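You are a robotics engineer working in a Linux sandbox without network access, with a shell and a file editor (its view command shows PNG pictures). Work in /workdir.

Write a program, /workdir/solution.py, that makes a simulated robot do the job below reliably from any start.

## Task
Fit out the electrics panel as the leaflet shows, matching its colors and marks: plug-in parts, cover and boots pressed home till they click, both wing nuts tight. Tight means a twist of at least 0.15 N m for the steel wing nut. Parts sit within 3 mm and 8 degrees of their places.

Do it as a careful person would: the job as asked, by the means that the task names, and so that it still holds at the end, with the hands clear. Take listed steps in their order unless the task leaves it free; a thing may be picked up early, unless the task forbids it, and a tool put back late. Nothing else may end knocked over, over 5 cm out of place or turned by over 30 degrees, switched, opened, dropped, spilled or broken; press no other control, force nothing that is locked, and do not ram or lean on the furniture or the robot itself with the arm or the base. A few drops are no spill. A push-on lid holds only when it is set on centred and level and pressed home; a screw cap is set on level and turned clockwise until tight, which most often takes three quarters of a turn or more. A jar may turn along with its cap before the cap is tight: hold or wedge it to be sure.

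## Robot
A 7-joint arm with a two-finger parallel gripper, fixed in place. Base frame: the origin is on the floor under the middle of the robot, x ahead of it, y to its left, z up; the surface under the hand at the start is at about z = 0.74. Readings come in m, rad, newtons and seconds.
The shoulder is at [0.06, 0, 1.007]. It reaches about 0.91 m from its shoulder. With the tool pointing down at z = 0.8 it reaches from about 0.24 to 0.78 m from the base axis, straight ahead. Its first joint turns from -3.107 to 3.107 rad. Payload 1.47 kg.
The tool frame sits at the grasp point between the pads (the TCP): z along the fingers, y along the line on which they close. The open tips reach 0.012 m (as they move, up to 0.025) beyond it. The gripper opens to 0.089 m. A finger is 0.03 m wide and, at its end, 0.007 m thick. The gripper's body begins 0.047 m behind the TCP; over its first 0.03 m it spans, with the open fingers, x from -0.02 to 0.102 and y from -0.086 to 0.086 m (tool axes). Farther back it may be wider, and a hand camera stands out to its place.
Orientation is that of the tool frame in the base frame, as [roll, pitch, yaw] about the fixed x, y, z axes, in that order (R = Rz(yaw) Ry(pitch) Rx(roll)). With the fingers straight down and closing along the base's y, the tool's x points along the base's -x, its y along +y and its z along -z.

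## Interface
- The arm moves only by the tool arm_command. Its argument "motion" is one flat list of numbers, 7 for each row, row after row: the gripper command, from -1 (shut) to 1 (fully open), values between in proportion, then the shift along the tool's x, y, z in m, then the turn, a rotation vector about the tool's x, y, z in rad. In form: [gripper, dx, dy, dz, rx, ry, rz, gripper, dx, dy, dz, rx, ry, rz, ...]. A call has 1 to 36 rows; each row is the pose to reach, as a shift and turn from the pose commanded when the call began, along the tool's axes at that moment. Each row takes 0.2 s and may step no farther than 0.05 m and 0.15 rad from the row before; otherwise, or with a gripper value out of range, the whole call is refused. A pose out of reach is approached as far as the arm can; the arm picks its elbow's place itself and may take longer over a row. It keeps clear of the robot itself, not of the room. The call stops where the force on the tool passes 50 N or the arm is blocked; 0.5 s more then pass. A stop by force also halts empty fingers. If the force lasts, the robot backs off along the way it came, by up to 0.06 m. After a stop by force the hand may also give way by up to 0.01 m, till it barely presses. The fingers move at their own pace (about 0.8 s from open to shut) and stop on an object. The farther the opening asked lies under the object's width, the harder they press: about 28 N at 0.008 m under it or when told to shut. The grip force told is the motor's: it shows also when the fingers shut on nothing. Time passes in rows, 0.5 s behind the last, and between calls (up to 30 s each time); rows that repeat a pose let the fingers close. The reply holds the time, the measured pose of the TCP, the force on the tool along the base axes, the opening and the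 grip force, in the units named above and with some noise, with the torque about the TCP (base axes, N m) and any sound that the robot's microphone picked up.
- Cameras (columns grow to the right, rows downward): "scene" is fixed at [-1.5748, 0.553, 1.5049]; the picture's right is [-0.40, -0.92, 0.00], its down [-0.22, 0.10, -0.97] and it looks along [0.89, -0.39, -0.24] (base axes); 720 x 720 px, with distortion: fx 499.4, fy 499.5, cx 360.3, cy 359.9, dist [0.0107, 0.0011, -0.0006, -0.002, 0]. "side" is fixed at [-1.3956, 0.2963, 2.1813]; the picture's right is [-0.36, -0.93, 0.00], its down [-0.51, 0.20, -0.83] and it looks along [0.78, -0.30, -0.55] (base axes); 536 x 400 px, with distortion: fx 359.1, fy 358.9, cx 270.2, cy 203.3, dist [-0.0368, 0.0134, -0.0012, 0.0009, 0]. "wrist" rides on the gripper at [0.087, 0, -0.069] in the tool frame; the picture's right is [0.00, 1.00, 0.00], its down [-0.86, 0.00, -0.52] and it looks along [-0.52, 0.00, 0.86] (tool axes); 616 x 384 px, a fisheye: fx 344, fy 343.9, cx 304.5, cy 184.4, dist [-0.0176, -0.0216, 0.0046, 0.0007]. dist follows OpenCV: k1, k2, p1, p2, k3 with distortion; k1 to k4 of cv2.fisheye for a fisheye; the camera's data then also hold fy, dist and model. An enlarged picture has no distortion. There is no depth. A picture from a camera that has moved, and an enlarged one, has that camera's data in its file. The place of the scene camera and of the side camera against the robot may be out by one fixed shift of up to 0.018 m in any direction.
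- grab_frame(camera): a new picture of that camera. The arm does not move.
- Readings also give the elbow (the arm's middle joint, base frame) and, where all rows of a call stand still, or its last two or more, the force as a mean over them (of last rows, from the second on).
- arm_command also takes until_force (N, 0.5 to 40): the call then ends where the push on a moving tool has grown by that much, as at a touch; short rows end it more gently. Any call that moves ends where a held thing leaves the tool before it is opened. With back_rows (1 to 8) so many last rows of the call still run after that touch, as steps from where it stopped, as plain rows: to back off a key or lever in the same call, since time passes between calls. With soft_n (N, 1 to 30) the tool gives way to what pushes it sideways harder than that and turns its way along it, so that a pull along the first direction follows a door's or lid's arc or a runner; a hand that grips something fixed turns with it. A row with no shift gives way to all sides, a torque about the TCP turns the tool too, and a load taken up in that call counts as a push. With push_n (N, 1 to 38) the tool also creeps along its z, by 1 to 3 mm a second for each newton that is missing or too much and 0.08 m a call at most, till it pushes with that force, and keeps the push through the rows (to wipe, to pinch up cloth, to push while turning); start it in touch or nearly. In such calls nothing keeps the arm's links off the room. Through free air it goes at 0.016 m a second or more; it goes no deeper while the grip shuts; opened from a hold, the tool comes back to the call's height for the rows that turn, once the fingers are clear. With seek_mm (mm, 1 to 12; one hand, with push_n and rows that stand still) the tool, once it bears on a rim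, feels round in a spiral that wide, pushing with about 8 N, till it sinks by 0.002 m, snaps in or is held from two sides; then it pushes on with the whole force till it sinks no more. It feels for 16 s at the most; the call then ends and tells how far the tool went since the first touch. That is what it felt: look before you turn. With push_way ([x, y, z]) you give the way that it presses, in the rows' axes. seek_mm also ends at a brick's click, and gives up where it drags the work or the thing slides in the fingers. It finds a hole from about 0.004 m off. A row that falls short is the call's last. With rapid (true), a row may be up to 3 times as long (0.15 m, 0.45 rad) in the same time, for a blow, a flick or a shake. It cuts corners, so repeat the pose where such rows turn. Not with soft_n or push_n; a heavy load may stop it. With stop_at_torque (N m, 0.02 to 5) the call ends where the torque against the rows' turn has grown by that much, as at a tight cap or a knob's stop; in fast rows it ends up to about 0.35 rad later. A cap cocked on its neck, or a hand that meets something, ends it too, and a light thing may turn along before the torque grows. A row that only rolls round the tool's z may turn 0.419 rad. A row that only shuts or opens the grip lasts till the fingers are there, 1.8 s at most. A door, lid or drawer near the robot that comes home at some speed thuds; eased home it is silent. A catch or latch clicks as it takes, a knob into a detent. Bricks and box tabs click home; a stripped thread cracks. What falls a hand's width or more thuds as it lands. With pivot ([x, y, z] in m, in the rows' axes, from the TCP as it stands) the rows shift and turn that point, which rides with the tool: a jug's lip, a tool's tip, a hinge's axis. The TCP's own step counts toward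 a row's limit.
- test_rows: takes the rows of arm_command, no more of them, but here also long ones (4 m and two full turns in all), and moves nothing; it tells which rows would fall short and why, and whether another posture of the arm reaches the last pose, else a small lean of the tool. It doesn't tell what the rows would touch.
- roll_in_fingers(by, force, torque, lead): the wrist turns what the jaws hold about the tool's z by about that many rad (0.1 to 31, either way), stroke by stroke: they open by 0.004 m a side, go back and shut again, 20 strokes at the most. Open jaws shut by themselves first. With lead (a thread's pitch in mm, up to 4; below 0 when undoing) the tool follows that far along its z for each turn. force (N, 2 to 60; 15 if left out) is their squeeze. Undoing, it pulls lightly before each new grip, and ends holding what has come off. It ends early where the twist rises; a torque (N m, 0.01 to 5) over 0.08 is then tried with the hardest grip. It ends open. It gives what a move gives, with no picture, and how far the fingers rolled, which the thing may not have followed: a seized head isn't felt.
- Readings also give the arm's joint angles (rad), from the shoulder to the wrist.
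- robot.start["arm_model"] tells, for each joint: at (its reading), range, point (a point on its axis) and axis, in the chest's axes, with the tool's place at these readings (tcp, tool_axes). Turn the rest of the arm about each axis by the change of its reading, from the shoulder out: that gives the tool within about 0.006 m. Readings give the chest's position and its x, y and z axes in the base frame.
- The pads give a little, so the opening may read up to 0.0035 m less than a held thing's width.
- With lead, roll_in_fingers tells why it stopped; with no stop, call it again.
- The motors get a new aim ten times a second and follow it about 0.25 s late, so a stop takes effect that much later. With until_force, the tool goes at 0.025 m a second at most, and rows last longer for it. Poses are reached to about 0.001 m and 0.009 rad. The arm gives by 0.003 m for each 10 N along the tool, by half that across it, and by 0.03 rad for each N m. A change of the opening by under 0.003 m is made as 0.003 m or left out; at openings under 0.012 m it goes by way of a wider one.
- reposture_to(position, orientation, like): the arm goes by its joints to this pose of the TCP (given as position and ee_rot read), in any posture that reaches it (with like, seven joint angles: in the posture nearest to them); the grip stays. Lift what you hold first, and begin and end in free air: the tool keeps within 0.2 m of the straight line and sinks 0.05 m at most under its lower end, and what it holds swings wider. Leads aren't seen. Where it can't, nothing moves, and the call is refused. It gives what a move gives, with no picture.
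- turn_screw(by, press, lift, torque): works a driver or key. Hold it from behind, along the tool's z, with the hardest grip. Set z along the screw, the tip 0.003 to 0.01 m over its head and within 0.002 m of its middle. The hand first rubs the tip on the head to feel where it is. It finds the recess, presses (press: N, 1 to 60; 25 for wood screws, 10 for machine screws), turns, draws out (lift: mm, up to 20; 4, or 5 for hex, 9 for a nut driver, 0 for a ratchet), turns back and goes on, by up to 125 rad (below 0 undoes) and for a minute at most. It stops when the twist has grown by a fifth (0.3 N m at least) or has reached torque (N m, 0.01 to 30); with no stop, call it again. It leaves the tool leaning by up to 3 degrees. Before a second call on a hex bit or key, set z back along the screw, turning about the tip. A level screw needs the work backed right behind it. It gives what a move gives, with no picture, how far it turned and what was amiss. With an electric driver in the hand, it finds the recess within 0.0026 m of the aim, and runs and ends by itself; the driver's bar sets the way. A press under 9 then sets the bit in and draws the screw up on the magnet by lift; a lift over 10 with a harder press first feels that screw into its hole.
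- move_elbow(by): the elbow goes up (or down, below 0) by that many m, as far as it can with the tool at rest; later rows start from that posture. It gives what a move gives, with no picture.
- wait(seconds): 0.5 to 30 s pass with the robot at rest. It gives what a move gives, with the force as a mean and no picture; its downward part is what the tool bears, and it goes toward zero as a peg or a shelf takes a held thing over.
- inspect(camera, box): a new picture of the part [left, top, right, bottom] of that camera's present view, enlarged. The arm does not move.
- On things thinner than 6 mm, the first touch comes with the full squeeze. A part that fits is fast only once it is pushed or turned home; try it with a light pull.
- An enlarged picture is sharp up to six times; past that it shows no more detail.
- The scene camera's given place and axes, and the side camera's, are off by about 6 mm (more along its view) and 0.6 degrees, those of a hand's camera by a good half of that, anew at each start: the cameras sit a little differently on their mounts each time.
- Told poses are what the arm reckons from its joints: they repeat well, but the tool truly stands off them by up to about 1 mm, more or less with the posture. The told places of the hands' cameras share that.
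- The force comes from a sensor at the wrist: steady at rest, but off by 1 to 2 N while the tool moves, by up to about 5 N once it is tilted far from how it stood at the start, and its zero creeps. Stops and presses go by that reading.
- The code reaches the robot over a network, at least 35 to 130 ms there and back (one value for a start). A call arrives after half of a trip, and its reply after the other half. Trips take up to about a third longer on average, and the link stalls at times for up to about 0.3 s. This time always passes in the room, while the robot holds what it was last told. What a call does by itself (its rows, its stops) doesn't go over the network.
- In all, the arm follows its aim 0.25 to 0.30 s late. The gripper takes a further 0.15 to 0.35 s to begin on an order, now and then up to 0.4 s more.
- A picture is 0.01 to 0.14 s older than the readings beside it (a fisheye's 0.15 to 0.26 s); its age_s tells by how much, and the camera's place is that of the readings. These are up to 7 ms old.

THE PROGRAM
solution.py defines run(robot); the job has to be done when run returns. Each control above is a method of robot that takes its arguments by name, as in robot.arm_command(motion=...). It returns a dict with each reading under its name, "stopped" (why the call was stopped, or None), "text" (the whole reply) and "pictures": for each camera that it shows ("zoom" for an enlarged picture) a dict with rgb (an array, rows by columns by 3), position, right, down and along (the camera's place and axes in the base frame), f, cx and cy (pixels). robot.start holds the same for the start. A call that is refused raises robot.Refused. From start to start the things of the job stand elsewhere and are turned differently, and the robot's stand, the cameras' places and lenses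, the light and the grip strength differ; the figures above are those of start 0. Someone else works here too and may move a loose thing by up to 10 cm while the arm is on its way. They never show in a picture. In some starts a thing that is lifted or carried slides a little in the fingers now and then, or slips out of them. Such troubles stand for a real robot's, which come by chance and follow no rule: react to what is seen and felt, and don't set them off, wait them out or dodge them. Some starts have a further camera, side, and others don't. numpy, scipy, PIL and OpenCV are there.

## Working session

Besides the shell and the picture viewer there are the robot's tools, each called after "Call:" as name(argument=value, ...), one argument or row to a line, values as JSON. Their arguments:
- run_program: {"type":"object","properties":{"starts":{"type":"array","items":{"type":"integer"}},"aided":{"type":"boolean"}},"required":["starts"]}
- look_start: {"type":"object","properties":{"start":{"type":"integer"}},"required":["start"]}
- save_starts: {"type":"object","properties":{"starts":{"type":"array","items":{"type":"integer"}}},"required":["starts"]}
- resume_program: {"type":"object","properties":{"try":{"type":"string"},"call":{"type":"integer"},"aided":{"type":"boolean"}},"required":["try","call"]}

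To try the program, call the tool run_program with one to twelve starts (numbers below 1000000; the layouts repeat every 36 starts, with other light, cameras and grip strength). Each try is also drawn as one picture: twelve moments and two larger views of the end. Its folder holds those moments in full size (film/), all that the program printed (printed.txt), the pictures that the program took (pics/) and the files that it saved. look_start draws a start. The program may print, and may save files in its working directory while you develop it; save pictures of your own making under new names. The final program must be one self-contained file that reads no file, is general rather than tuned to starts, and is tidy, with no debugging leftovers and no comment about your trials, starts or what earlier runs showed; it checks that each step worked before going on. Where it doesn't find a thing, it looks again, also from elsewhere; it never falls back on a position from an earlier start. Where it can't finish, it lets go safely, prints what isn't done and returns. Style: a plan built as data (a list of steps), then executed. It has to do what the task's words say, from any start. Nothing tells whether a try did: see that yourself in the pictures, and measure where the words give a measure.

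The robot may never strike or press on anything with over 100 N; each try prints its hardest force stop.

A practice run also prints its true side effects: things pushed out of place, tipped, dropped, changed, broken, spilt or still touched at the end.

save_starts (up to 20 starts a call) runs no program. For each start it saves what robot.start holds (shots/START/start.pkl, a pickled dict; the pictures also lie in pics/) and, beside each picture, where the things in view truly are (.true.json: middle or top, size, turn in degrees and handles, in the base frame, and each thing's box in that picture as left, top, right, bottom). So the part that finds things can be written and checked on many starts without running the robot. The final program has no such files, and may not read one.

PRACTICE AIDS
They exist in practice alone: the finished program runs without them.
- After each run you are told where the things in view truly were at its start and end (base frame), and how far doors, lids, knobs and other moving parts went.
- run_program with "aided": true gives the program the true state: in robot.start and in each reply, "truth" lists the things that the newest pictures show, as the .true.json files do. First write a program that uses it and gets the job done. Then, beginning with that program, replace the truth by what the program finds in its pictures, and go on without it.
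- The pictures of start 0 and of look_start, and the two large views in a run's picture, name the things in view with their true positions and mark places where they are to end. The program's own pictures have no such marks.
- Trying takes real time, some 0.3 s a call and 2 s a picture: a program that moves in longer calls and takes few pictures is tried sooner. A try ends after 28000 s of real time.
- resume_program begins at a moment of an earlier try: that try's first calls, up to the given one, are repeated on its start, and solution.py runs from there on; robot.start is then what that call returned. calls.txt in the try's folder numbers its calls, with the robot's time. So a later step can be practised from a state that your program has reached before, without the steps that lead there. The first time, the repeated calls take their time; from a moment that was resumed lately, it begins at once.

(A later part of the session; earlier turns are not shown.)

```bash
cd /workdir; ls; wc -l src/*; cat ed.py; cat mk.py; cat ev.sh sum.sh
```

```text
a.txt
a1.txt
a2.txt
build.py
c1.pkl
c2.pkl
cal1.pkl
dev.py
e.py
e1.py
ed.py
ev.sh
lay
lg.sh
lib0.py
m.png
m2.png
mk.py
mon.sh
mont.py
p.out
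pics
runs
shots
solution.py
src
src_bak5
src_bak6
src_bak7
src_bak8
start0
sum.sh
sv.py
t1.py
t10.py
t11.py
t12.py
t13.py
t14.py
t15.py
t16.py
t17.py
t18.py
t19.py
t2.py
t20.py
t21.py
t22.py
t23.py
t24.py
t25.py
t26.py
t27.py
t28.py
t29.py
t3.py
t30.py
t31.py
t32.py
t33.py
t34.py
t35.py
t36.py
t37.py
t4.py
t40.py
t41.py
t42.py
t43.py
t44.py
t45.py
t46.py
t47.py
t48.py
t49.py
t5.py
t50.py
t51.py
t52.py
t6.py
t7.py
t8.py
t9.py
tr.py
tri.py
x1.py
x2.py
xa.py
xr.py
   254 src/10_geom.py
   147 src/20_models.py
   128 src/25_kinds.py
   221 src/30_vision.py
   113 src/35_search.py
   256 src/40_arm.py
   315 src/50_bench.py
   228 src/55_planner.py
   213 src/60_hands.py
    84 src/65_wrench.py
   152 src/70_plan.py
    20 src/80_run.py
  2131 total
def sub(f,a,b,n=1):
    f=glob.glob('/workdir/src/%s*.py'%f)[0] if f.isdigit() else f
    s=open(f).read(); assert a in s,(f,a); open(f,'w').write(s.replace(a,b) if n==0 else s.replace(a,b,n))
def cut(f,a,b,new):
    f=glob.glob('/workdir/src/%s*.py'%f)[0] if f.isdigit() else f
    s=open(f).read(); i=s.index(a); k=s.index(b,i) if b else len(s); open(f,'w').write(s[:i]+new+s[k:])
import glob
# mk.py "script body" [state.pkl]
import glob,sys,base64,textwrap
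s=''.join(open(f).read() for f in sorted(glob.glob('/workdir/src/[0-9]*.py')))
st=base64.b64encode(open(sys.argv[2],'rb').read()).decode() if len(sys.argv)>2 else ''
body=open(sys.argv[1]).read() if sys.argv[1].endswith('.py') else sys.argv[1]
s+='\n\nSTATE=%r\n'%st+open('/workdir/xr.py').read()+'def script(j):\n    a,b,h=j.arm,j.bench,j.hands\n'+textwrap.indent(body,'    ')+'\n'
open('/workdir/solution.py','w').write(s); compile(s,'solution.py','exec')
#!/bin/bash
# ev.sh RUN [from] : events only
sed -n "/${2:-prepared}/,\$p" /workdir/runs/$1*/log.txt | grep -v -E '^(    |   #|PRINT)' | sed -E 's/ +/ /g; s/\[ /[/g; s/ cpu[0-9.]+//; s/-> None//' | cut -c1-${3:-150}
#!/bin/bash
# sum.sh RUN : troubles and ends of each start
for d in /workdir/runs/$1_*; do echo "## $(basename $d) $(grep 'snapshot.* end' $d/log.txt | cut -c13-)"; awk '/^=== snapshot/{for(i=1;i<=NF;i++) if($i=="step") st=$(i+1)+1; n=$3} /^PRINT trying|STEP FAILED|Error|passed its limit|thud|crack/{sub(/PRINT trying again: /,""); if($0~/^   #/){print "  s" st+0, $1, ($0~/limit/?"FORCE STOP":"") , substr($0,index($0,"heard")>0?index($0,"heard"):length($0))} else print "  s" st+0 " (from " n "): " substr($0,1,120)}' $d/log.txt; done
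```

```bash
cd /workdir; cat src/10_geom.py src/20_models.py src/25_kinds.py
```

```text
import collections
import contextlib
import functools
import itertools

import cv2
import numpy as np
from scipy import ndimage
from scipy.spatial.transform import Rotation

X, Y, Z = np.eye(3)
DEG = np.pi / 180


# ---------------------------------------------------------------- geometry

def unit(v):
    v = np.asarray(v, float)
    return v / np.sqrt((v * v).sum(-1, keepdims=True) + 1e-24)


def cross(a, b):
    return a.take((1, 2, 0), -1) * b.take((2, 0, 1), -1) - a.take((2, 0, 1), -1) * b.take((1, 2, 0), -1)


def shift(*offset):
    T = np.eye(4)
    T[:3, 3] = np.ravel(offset)
    return T


def raised(T, height):
    return shift(height * Z) @ T


def spin(rotvec):
    T = np.eye(4)
    T[:3, :3] = cv2.Rodrigues(np.asarray(rotvec, float))[0]
    return T


def frame(x, z, origin=(0, 0, 0)):
    T = shift(origin)
    T[:3, :3] = np.column_stack([x, cross(z, x), z])
    return T


def inverse(T):
    out = np.eye(4)
    out[:3, :3] = T[:3, :3].T
    out[:3, 3] = -T[:3, :3].T @ T[:3, 3]
    return out


def carry(T, points):
    return np.asarray(points, float) @ T[:3, :3].T + T[:3, 3]


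def rotvec(R):
    return Rotation.from_matrix(R[:3, :3]).as_rotvec()


def apart(A, B):
    """Distance and angle between two poses."""
    return np.linalg.norm(A[:3, 3] - B[:3, 3]), np.linalg.norm(rotvec(A[:3, :3].T @ B[:3, :3]))


def heading(v):
    return np.arctan2(v[1], v[0])


def level(angle):
    return np.array([np.cos(angle), np.sin(angle), 0.0])


def rectangle(x, y, length, width):
    return np.array([(-1, -1), (1, -1), (1, 1), (-1, 1)]) * (length / 2, width / 2) + (x, y)


def clearance(first, second, moves=np.zeros((1, 3)), horizon=4.0):
    """The least gap between two sets of boxes (centres, axes, half sizes) for each move of the first set."""
    (ca, Ra, ha), (cb, Rb, hb) = first, second
    ea, eb = ((np.abs(R) * h[:, None]).sum(2) for R, h in ((Ra, ha), (Rb, hb)))
    middle, span = (moves.max(0) + moves.min(0)) / 2, np.ptp(moves, axis=0) / 2
    i, j = np.nonzero((np.abs(cb - ca[:, None] - middle) - ea[:, None] - eb - span < horizon).all(2))
    if not len(i):
        return np.full(len(moves), horizon)
    A, B = Ra[i].transpose(0, 2, 1), Rb[j].transpose(0, 2, 1)
    crossed = unit(cross(A[:, :, None], B[:, None]).reshape(-1, 9, 3) + 1e-9)
    axes = np.concatenate([A, B, crossed], 1)
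    reach = (np.abs(axes @ Ra[i]) * ha[i, None]).sum(2) + (np.abs(axes @ Rb[j]) * hb[j, None]).sum(2)
    offset = (axes * (cb[j] - ca[i])[:, None]).sum(2)
    return np.minimum((np.abs(offset[..., None] - axes @ moves.T) - reach[..., None]).max(1).min(0), horizon)


def moved(boxes, T, margin=0.0):
    centres, axes, halves = boxes
    return carry(T, centres), T[:3, :3] @ axes, halves + margin


def joined(sets):
    return tuple(np.concatenate(column) for column in zip(*sets))


class Shape:
    """A rigid thing made of convex prisms: its edges, painted faces and bounding boxes."""

    def __init__(self, step):
        self.step = step
        self.edges, self.spots, self.solids, self.cases, self.corners = [], [], [], [], []

    def _line(self, at, a, b, side, face, radius=0.0, kind=0, inset=0.8):
        length = np.linalg.norm(b - a)
        if length < 1.2:
            return
        inset = min(inset + radius * (kind == 0), length / 2)
        count = max(1, round((length - 2 * inset) / self.step))
        along = (b - a) / length
        for s in inset + (np.arange(count) + 0.5) / count * (length - 2 * inset):
            axes = [at[:3, :3] @ v for v in (along, side, face)]
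            self.edges.append([*carry(at, a + along * s), *np.ravel(axes), radius, kind])

    def _paint(self, at, corners, normal, paint):
        if paint is None:
            return
        middle = corners.mean(0)
        area = np.linalg.norm(cross(corners, np.roll(corners, -1, 0)).sum(0)) / 2
        points = [middle] + [middle + 0.62 * (c - middle) for c in corners[::1 + len(corners) // 7]]
        for point in points:
            self.spots.append((carry(at, point), at[:3, :3] @ normal, area ** 0.7 / len(points), paint))

    def prism(self, outline, low, high, paint=None, bevel=0.0, at=np.eye(4), radius=0.0, seen=True):
        outline = np.column_stack([outline, np.zeros(len(outline))])
        following = np.roll(outline, -1, 0)
        sides = unit(cross(following - outline, Z))
        for a, b, side, before in zip(outline, following, sides, np.roll(sides, 1, 0)):
            if not seen:
                break
            for z, face in ((high - bevel, Z), (low + bevel, -Z)):
                lift = z * Z - bevel * side
                self._line(at, a + lift, b + lift, side, face, bevel, inset=0.0 if radius else 0.8)
            if not radius:
                corner = a - bevel * (side + before) / (1 + side @ before)
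                self._line(at, corner + low * Z, corner + high * Z, side, before, bevel)
            wall = np.array([a + low * Z, b + low * Z, b + high * Z, a + high * Z])
            self._paint(at, wall, side, paint)
        if radius and seen:
            for kind in (1, -1):
                middle = outline.mean(0)
                self._line(at, middle + (low + bevel) * Z, middle + (high - bevel) * Z, Z, Z, radius, kind)
        self._paint(at, outline + high * Z, Z, paint)
        self._paint(at, outline + low * Z, -Z, paint)
        normals = np.vstack([sides, Z, -Z]) @ at[:3, :3].T
        offsets = np.r_[(sides * outline).sum(1), high, -low] + normals @ at[:3, 3]
        self.solids.append(np.column_stack([normals, offsets - 0.45 * bevel - 0.05]))
        points = np.vstack([outline + low * Z, outline + high * Z])
        self.corners.append(carry(at, points))
        least, most = points.min(0), points.max(0)
        self.cases.append((carry(at, (least + most) / 2), at[:3, :3], (most - least) / 2))
        return self

    def box(self, x, y, length, width, low, high, paint=None, **options):
        return self.prism(rectangle(x, y, length, width), low, high, paint, **options)

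    def cylinder(self, x, y, radius, low, high, paint=None, **options):
        count = 24 if radius > 6 else 12
        angles = np.arange(count) * 2 * np.pi / count
        outline = np.column_stack([np.cos(angles), np.sin(angles)]) * radius * (1 + 3 / count ** 2) + (x, y)
        return self.prism(outline, low, high, paint, radius=radius, **options)

    def cap(self, height):
        """Gives the last prism a chamfered top, which takes room but shows no edges of its own."""
        centre, axes, halves = self.cases.pop()
        self.cases.append((centre + height / 2 * Z, axes, halves + height / 2 * Z))
        return self

    def mark(self, outline, z, paint=None, at=np.eye(4)):
        outline = np.column_stack([outline, np.full(len(outline), z)])
        for a, b in zip(outline, np.roll(outline, -1, 0)):
            self._line(at, a, b, Z, Z, inset=0.3)
        low, high = np.sort(carry(at, [outline.min(0) - 0.5, outline.max(0) + 0.5]), axis=0)
        self.spots = [spot for spot in self.spots if (spot[0] < low).any() or (spot[0] > high).any()]
        self._paint(at, outline + 0.1 * Z, Z, paint)
        return self

    def patch(self, outline, z, paint, at=np.eye(4)):
        self._paint(at, np.column_stack([outline, np.full(len(outline), z)]), Z, paint)
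        return self

    def dots(self, points, z, paint, weight):
        self.spots += [(np.array([x, y, z]), Z, weight, paint) for x, y in points]
        return self

    def done(self):
        self.planes = np.vstack(self.solids)
        self.first_plane = np.cumsum([0] + [len(s) for s in self.solids[:-1]])
        self.edges = np.array(self.edges).reshape(-1, 14)
        self.hull = np.vstack(self.corners)
        self.middle = (self.hull.min(0) + self.hull.max(0)) / 2
        self.radius = np.linalg.norm(self.hull - self.middle, axis=1).max()
        self.cases = tuple(np.array(column) for column in zip(*self.cases))
        self.spots = tuple(np.array(column) for column in zip(*self.spots))
        return self

    def contains(self, T, points):
        outside = carry(inverse(T), points) @ self.planes[:, :3].T - self.planes[:, 3]
        return (np.maximum.reduceat(outside, self.first_plane, axis=1) < 0).any(1)

    def hides(self, T, points, eye):
        """Which points this shape, at pose T, hides from the eye."""
        back = inverse(T)
        normals, offsets = self.planes[:, :3], self.planes[:, 3]
        start = carry(back, points) @ normals.T - offsets
        end = normals @ carry(back, eye) - offsets
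        with np.errstate(divide='ignore', invalid='ignore'):
            crossing = start / (start - end)
        enter = np.where(start > 0, np.where(end < 0, crossing, 2.0), 0.0)
        leave = np.where((start <= 0) & (end > 0), crossing, 1.0)
        enter = np.maximum.reduceat(enter, self.first_plane, axis=1)
        return (enter < np.minimum.reduceat(leave, self.first_plane, axis=1)).any(1)

    def unhidden(self, T, points, eye, others):
        free = ~self.hides(T, points, eye)
        centres = np.array([pose[:3, :3] @ shape.middle + pose[:3, 3] for shape, pose in others]).reshape(-1, 3)
        gaps = np.linalg.norm(cross(centres - eye, unit(carry(T, self.middle) - eye)), axis=1) - self.radius
        for gap, (shape, pose) in zip(gaps, others):
            if gap < shape.radius:
                free &= ~shape.hides(pose, points, eye)
        return free

    def faces(self, T, eye, others=()):
        """Painted points that the eye sees, with their weights and paints."""
        point, normal, weight, paint = self.spots
        facing = (normal * unit(carry(inverse(T), eye) - point)).sum(1)
        keep = np.flatnonzero(facing > 0.2)
        keep = keep[self.unhidden(T, carry(T, point + 0.2 * normal)[keep], eye, others)]
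        return carry(T, point[keep]), (weight * facing)[keep], paint[keep]

    def outline(self, T, eye, others=()):
        """Points and directions of the edges that the eye sees, and which of them are silhouette."""
        edges = self.edges
        point, along, side, face = (edges[:, i:i + 3] for i in (0, 3, 6, 9))
        radius, kind = edges[:, 12:13], edges[:, 13]
        sight = unit(carry(inverse(T), eye) - point)
        front, top = (side * sight).sum(1) > 0.06, (face * sight).sum(1) > 0.06
        outward = unit(cross(along, sight))
        outward *= np.where(kind != 0, kind, np.sign((outward * (side + face)).sum(1)))[:, None]
        crease = front & top & (kind == 0)
        outward[crease] = unit(side + face)[crease]
        keep = front | top | (kind != 0)
        point = (point + radius * outward)[keep]
        probe = carry(T, point + 0.15 * outward[keep] + 0.3 * sight[keep])
        free = self.unhidden(T, probe, eye, others)
        return carry(T, point[free]), along[keep][free] @ T[:3, :3].T, ~crease[keep][free]


# ---------------------------------------------------------------- the kit (mm)

DECK, RACK_TOP, RIB, ROD_TOP, CHAMFER = 26.0, 15.0, 15.0, 111.0, 0.9
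FUSES = ('green', 'red', 'yellow', 'beige', 'blue', 'white')
ALONG_X, ALONG_Y = frame(X, -Y), frame(Y, X)
RELAY_BLADES = ((8, 0, ALONG_Y), (0, 8.4, ALONG_X), (0, -8.4, ALONG_X), (-8.4, 0, ALONG_X))
FLASHER_BLADES = ((-8, 0, ALONG_Y), (2, 8.4, ALONG_X), (2, -8.4, ALONG_X))
FUSE_BLADES = ((4.6, 0, ALONG_X), (-4.6, 0, ALONG_X))
WING = np.array([(5.5, 1.5), (10.1, 2.9), (15.9, 8.3), (16.8, 13.1), (14.4, 16.8), (10.4, 16.2), (5.7, 9)])


def panel_shape():
    s, rim = Shape(2.0).box(-0.5, 3, 200, 308, 0, 6, bevel=0.8), DECK - CHAMFER
    for x, y in ((0, 95), (0, 143), (80, 25), (-85, 25), (70, -132), (-45, -143)):
        s.patch(rectangle(x, y, 30, 24), 6, 'slate')
    s.box(58, -59, 54, 84, 6, rim).cap(CHAMFER).mark(rectangle(58, -59, 7.5, 41.5), rim)
    for k, (blades, paint) in enumerate([(RELAY_BLADES, 'blue')] * 3 + [(FLASHER_BLADES, 'white')]):
        s.box(-6, 11 - 45 * k, 34, 34, 6, rim).cap(CHAMFER).mark(rectangle(-21.4, 11 - 45 * k, 2.5, 22), rim + 0.3)
        s.patch(rectangle(-6, 11 - 45 * k, 34, 40), rim, paint)
        for x, y, way in blades:
            s.mark(rectangle(x - 6, y + 11 - 45 * k, *((7.5, 2.3) if way is ALONG_X else (2.3, 7.5))), rim)
    s.box(-62, -59.5, 27.7, 117, 17, rim).cap(CHAMFER).box(-62, -59.5, 36, 125, 6, 17, bevel=0.5)
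    for k, colour in enumerate(FUSES):
        s.mark(rectangle(-90.5, -12 - 19 * k, 16, 16), 6.1, colour).mark(rectangle(-62, -12 - 19 * k, 15.5, 2.1), rim)
    for side in (1, -1):
        s.box(side * 58.5, 95, 3, 66, 6, 21.5).cylinder(side * 70, 95, 3, 6, ROD_TOP, bevel=1.0)
        s.mark(rectangle(side * 44, 50, 16, 16), 6.1, 'red' if side > 0 else 'black')
        for y in (-140.7, 147):
            s.cylinder(-0.5 + side * 89, y, 5, 6, 8.5, bevel=1.2)
        for y in (63.5, 126.5):
            s.box(side * 43.5, y, 27, 3, 6, 21.5)
    return s.done()


def with_blades(s, blades, length, width):
    w, tip = width / 2, -length
    outline = np.array([(-w, 0), (-w, tip + 1.8), (1.4 - w, tip), (w - 1.4, tip), (w, tip + 1.8), (w, 0)])
    for x, y, way in blades:
        s.prism(outline, -0.42, 0.42, 'metal', at=shift(x, y, 0) @ way)
    return s.done()


def relay_shape():
    s = Shape(1.5).box(0, 0, 27.9, 27.9, 0, 25, 'black', bevel=1.0).mark(rectangle(-10, 0, 4, 22.2), 25.2, 'white')
    return with_blades(s, RELAY_BLADES, 11, 6.4)


def flasher_shape():
    s = Shape(1.5).cylinder(0, 0, 15, 0, 30, 'orange', bevel=1.2).mark(rectangle(-8.7, 0, 4, 16), 30.2, 'black')
    return with_blades(s, FLASHER_BLADES, 11, 6.4)


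def fuse_shape(colour):
    s = Shape(1.0).box(0, 0, 18.95, 5.06, 3, 12.3, colour, bevel=0.4).box(0, 0, 14.4, 4.2, 0, 3, colour)
    return with_blades(s, FUSE_BLADES, 6.6, 5.3)


def nut_shape():
    s = Shape(1.0).cylinder(0, 0, 6.5, 0, 9, 'metal', bevel=0.3)
    for angle in (0, np.pi):
        s.prism(WING, -1.45, 1.45, 'metal', at=spin(angle * Z) @ ALONG_X)
    return s.done()


def ignition_shape():
    letters = np.array([(2.5, 25), (-2.5, 25), (-2.7, 20.6), (3.4, 20), (3.2, 7.7), (0.5, 10.5), (3.5, 2.2), (3.5, -2.8),
                        (-2.5, -9.4), (-0.8, -14.4)])
    s = Shape(2.5).box(0, 0, 50, 78, 0, 20, 'blue', bevel=1.5).box(0, 0, 6, 40, -8, 0, seen=False)
    return s.dots(letters, 20, 'white', 7).dots(-letters, 20, 'blue', 7).done()


def battery_shape():
    s = Shape(2.5).box(0, 0, 111.6, 57.6, 0, 85, 'black', bevel=2.0)
    for side, paint in ((1, 'red'), (-1, None)):
        s.cylinder(side * 38, -18.8, 3.9, 85, 93, bevel=0.6).mark(rectangle(side * 19, -19, 15.2, 15.2), 85.1, paint)
    return s.done()


def bar_shape():
    s = Shape(2.0).box(0, 0, 163.6, 17.8, 0, 6, 'metal')
    ring = 4.1 * np.array([level(a)[:2] for a in np.arange(12) * np.pi / 6])
    for side in (1, -1):
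        s.mark(ring + (side * 70, 0), 6).mark(ring + (side * 70, 0), 0, at=spin(np.pi * X))
    return s.done()


def rack_shape():
    s = Shape(2.5).box(0, 0, 34, 184, 0, RACK_TOP - CHAMFER, 'white').cap(CHAMFER)
    for k in range(6):
        s.mark(rectangle(0, 30 * (k - 2.5), 15.5, 2.2), RACK_TOP - CHAMFER)
    return s.done()


def cradle_shape():
    s = Shape(2.5).box(0, 0, 40, 76, 0, 3, 'wood', bevel=0.3)
    for side in (1, -1):
        s.box(0, side * 31, 40, 10, 3, 13, 'wood', bevel=0.3)
    return s.done()


def rest_shape():
    s = Shape(9.0).box(-24, 0, 100, 170, 0, 3, seen=False)
    return s.box(0, 0, 44, 80, 3, RIB, seen=False).box(-66, 0, 8, 120, 3, RIB, seen=False).done()


def leaflet_shape():
    s = Shape(8.0).box(148, 0, 296, 430, -2, 2, at=shift(-96, 0, 0) @ spin(-63.3 * DEG * Y), seen=False)
    return s.box(135, 0, 270, 430, -2, 2, at=shift(96, 0, 0) @ spin(-102.5 * DEG * Y), seen=False).done()


def fingertip(gap):
    """How far the fingers reach beyond the tool centre point."""
    return np.sqrt(55 ** 2 - (gap / 2 - 10) ** 2) - 30.7


@functools.lru_cache(maxsize=64)
def hand_shape(gap):
    s, tip = Shape(1.0), fingertip(gap)
    pad = np.array([(-13, 0), (13, 0), (15, 2), (15, 35.5), (13, 37.5), (-13, 37.5), (-15, 35.5), (-15, 2)])
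    for side in (1, -1):
        s.prism(pad + (0, tip - 37.5), -1, 1, at=shift(0, side * (gap / 2 + 1), 0) @ ALONG_X)
        s.box(0, side * (gap / 2 + 4.6), 30, 5.2, tip - 38, tip)
        s.box(0, side * (gap / 2 + 10.6), 16.8, 6.8, tip - 45, tip - 11.5)
        s.box(0, side * (gap / 2 + 10), 31, 16, -50, tip - 38, seen=False)
        s.box(0, side * (gap / 2 + 31), 14, 32, -75, tip - 47, seen=False)
    for x, length, width, low, high in ((0, 42, 104, -80, -47), (0, 74, 100, -150, -80), (-40, 22, 36, -128, -80),
                                        (0, 86, 112, -180, -150), (0, 92, 92, -300, -180)):
        s.box(x, 0, length, width, low, high, seen=False)
    return s.done()


def camera_shape():
    at = shift(87, 0, -69) @ spin(-31.1 * DEG * Y)
    return Shape(9.0).box(0, 0, 24, 24, -12, 12, at=at).box(-38, 0, 60, 10, -12, 2, at=at @ spin(-6 * DEG * Y)).done()


@functools.lru_cache(maxsize=64)
def hand_boxes(gap):
    """Boxes round the hand and its camera, with room to spare behind the fingers."""
    centres, axes, halves = joined([hand_shape(gap).cases, CAMERA.cases])
    return centres, axes, halves + 2.5 * (centres[:, 2:] < -45)


PANEL, CAMERA = panel_shape(), camera_shape()
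SOCKET_ROW = Shape(9.0).box(-6, -56.5, 34, 169, 12, DECK).done()


class Grip:
    """One way for the jaws to stand to a part, with the shifts at which the pads still cover it well."""

    def __init__(self, shape, face, size, width, share, turn):
        self.shape, self.size, self.width, self.share, self.turn = shape, size, width, share, turn
        self.tips = face @ spin(turn * Y)
        self.base = self.tips @ shift(0, 0, -fingertip(width))

    def shifts(self):
        """Shifts of the tool along its own axes, and how poor the hold is at each."""
        grid = np.array([(x, 0, z) for x in np.arange(-18, 19, 1.5) for z in np.arange(-6, 22, 0.5 if min(self.size) < 3 else 1)])
        steps = np.linspace(-1, 1, 9)
        patch = carry(spin(-self.turn * Y), [(u * self.size[0], 0, v * self.size[1]) for u in steps for v in steps])
        x, z = grid[:, :1], grid[:, 2:]
        covered = ((np.abs(patch[:, 0] - x) < 14.5) & (np.abs(patch[:, 2] - z + 18.7) < 18.3)).mean(1)
        hull = carry(inverse(self.tips), self.shape.hull)
        wide = hull[np.abs(hull[:, 1]) > self.width / 2 + 0.6]
        good = (covered >= self.share * covered.max()) & ~((np.abs(wide[:, 0] - x) < 16) & (wide[:, 2] < z + 1)).any(1)
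        return grid[good], (2 * (1 - covered / covered.max()) + 0.01 * np.abs(grid).sum(1))[good]


def across(angles, width, length, low, high, lean=180, share=0.5, aside=0.0, cost=0.0):
    """Holds on a part's sides: the pads are to cover this length, between these heights."""
    return [(frame(level(angle * DEG), -Z, (aside, 0, (low + high) / 2)), (length / 2, (high - low) / 2), width,
             lean, share, cost) for angle in angles]


def slab_holds(width, asides):
    """Holds on the edges of a flat part: a firm one at its middle, and slighter ones for fetching it from afar."""
    slight = [hold for aside in asides for hold in across(OVER_Y, width, 10, 2, 5.5, 50, 0.45, aside, 4.0)]
    return across(OVER_Y, width, 20, 0.5, 5.5, lean=40, share=0.35) + slight


def endwise(angles, low, high, length, depth, aside=0.0, cost=3.0):
    """Holds from a part's top to its foot, good only for fetching it."""
    return [(frame(cross(side * Z, level(angle * DEG)), level(angle * DEG), (aside, 0, (low + high) / 2)),
             (length / 2, depth / 2), high - low, 70, 0.7, cost) for angle in angles for side in (1, -1)]


def on_sides(count):
    return [spin(90 * DEG * X) @ spin(2 * np.pi * k / count * Z) for k in range(count)]


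class Kind:
    """A sort of thing: its shape and chief paint, how it may lie and where the jaws may take it."""

    def __init__(self, shape, paint, rests, holds=(), odd=(), turns=1, guises=1, steady=1, firm=None, edge=3.5,
                 rolls=False):
        self.shape, self.paint, self.holds, self.firm, self.edge = shape, paint, holds, firm, edge
        self.turns, self.guises, self.steady, self.rolls = turns, guises, steady, rolls
        self.usual = len(rests)
        self.rests = [shift(-carry(R, shape.middle) * (1, 1, 0) - carry(R, shape.hull)[:, 2].min() * Z) @ R
                      for R in (*rests, *odd)]

    def grips(self):
        """All grips, with their costs and the tool's axes in the part's frame."""
        found = [(Grip(self.shape, face, size, width, share, turn * DEG), cost)
                 for face, size, width, lean, share, cost in self.holds
                 for turn in range(-170, 181, 10) if abs(turn) <= lean]
        grips, costs = zip(*found)
        return grips, np.array(costs), np.array([grip.base[:3, :3] for grip in grips])

    def levelled(self, T):
        """The nearest pose in which the thing stands or lies level."""
        middle, up = carry(T, self.shape.middle), T[2, :3]
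        flat = unit(up * (np.abs(up) == np.abs(up).max()))
        flat = unit(up * (1, 1, 0)) if self.rolls and not flat[2] else flat
        axis = cross(T[:3, :3] @ flat, Z)
        return shift(middle) @ spin(unit(axis) * np.arcsin(np.linalg.norm(axis))) @ shift(-middle) @ T

    def twins(self, T):
        """The poses that are the same as this one."""
        return [T @ spin(2 * np.pi * k / self.turns * Z) for k in range(self.turns)]

    def lookalikes(self, T):
        """The poses that only marks and blades tell from this one."""
        return [T @ spin(2 * np.pi * k / self.guises * Z) for k in range(self.guises)]


UPRIGHT, FLIPPED = [np.eye(4)], [spin(np.pi * X)]
OVER_X, OVER_Y, ALL_ROUND = (90, 270), (0, 180), range(0, 360, 15)


def fuse_kind(colour):
    holds = across(OVER_X, 18.95, 4.6, 3.3, 12, share=0.3) + across(OVER_Y, 5.06, 18, 3.3, 12)
    for aside, length, cost in ((0, 12, 3.0), (4.6, 4, 5.0), (-4.6, 4, 5.0)):
        holds += endwise(OVER_X, -6.6, 12.3, length, 4, aside, cost)
    return Kind(fuse_shape(colour), colour, on_sides(1), holds, on_sides(4)[1:2] + UPRIGHT + FLIPPED, turns=2, firm=5.06)


def boot_kind(colour):
    return Kind(Shape(1.0).cylinder(0, 0, 8, 0, 15, colour, bevel=2.0).done(), colour, UPRIGHT,
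                across(ALL_ROUND, 16, 6, 7, 13, share=0.6), [spin(tilt * DEG * X) for tilt in (90, 132, 180)],
                turns=24, steady=2, rolls=True)


KINDS = {
    'panel': Kind(PANEL, 'slate', UPRIGHT),
    'leaflet': Kind(leaflet_shape(), 'white', UPRIGHT),
    'battery': Kind(battery_shape(), 'black', UPRIGHT, across(OVER_Y, 57.6, 30, 56, 82, lean=30, share=0.8), guises=2),
    'pad': Kind(Shape(2.5).box(0, 0, 111, 57, 0, 6, 'rust', bevel=1.0).done(), 'rust', UPRIGHT,
                slab_holds(57, (0, -20, 20, -40, 40)), turns=2),
    'squeezed pad': Kind(Shape(2.5).box(0, 0, 111, 55.2, 0, 6, 'rust', bevel=1.0).done(), 'rust', UPRIGHT),
    'bar': Kind(bar_shape(), 'metal', UPRIGHT, slab_holds(17.8, (0, -12, 12)), turns=2),
    'ignition unit': Kind(ignition_shape(), 'blue', [spin(18 * DEG * Y), spin(-18 * DEG * Y)] + UPRIGHT,
                          across(OVER_X, 50, 30, 2, 18, lean=60) + across(OVER_Y, 78, 30, 2, 18), guises=2, steady=2),
    'cover': Kind(Shape(2.5).box(0, 0, 34, 123, 0, 23.4, 'clear', bevel=0.5).done(), 'clear', UPRIGHT,
                  across(OVER_X, 34, 30, 6, 22, lean=40), turns=2, edge=1.2),
    'flasher': Kind(flasher_shape(), 'orange', on_sides(12),
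                    across(ALL_ROUND, 30, 8, 2, 28) + endwise(range(0, 360, 30), -11, 30, 20, 20), UPRIGHT + FLIPPED,
                    guises=18, steady=13, rolls=True),
    'relay': Kind(relay_shape(), 'black', on_sides(4),
                  across(OVER_X + OVER_Y, 27.9, 26, 1, 24) + endwise(OVER_X + OVER_Y, -11, 25, 20, 20), UPRIGHT + FLIPPED,
                  guises=4, steady=5),
    'wing nut': Kind(nut_shape(), 'metal', on_sides(1),
                     across(OVER_X, 33.6, 5, 10, 16, share=0.95) + across(OVER_Y, 2.9, 28, 10, 16, lean=0)
                     + endwise(OVER_X, 0, 16.8, 26, 3), UPRIGHT, turns=2, firm=2.9, rolls=True),
    'red boot': boot_kind('red'),
    'black boot': boot_kind('black'),
    'rest': Kind(rest_shape(), 'wood', UPRIGHT),
    'rack': Kind(rack_shape(), 'white', UPRIGHT, turns=2),
    'cradle': Kind(cradle_shape(), 'wood', UPRIGHT, turns=2),
    **{f'{colour} fuse': fuse_kind(colour) for colour in FUSES},
}
```

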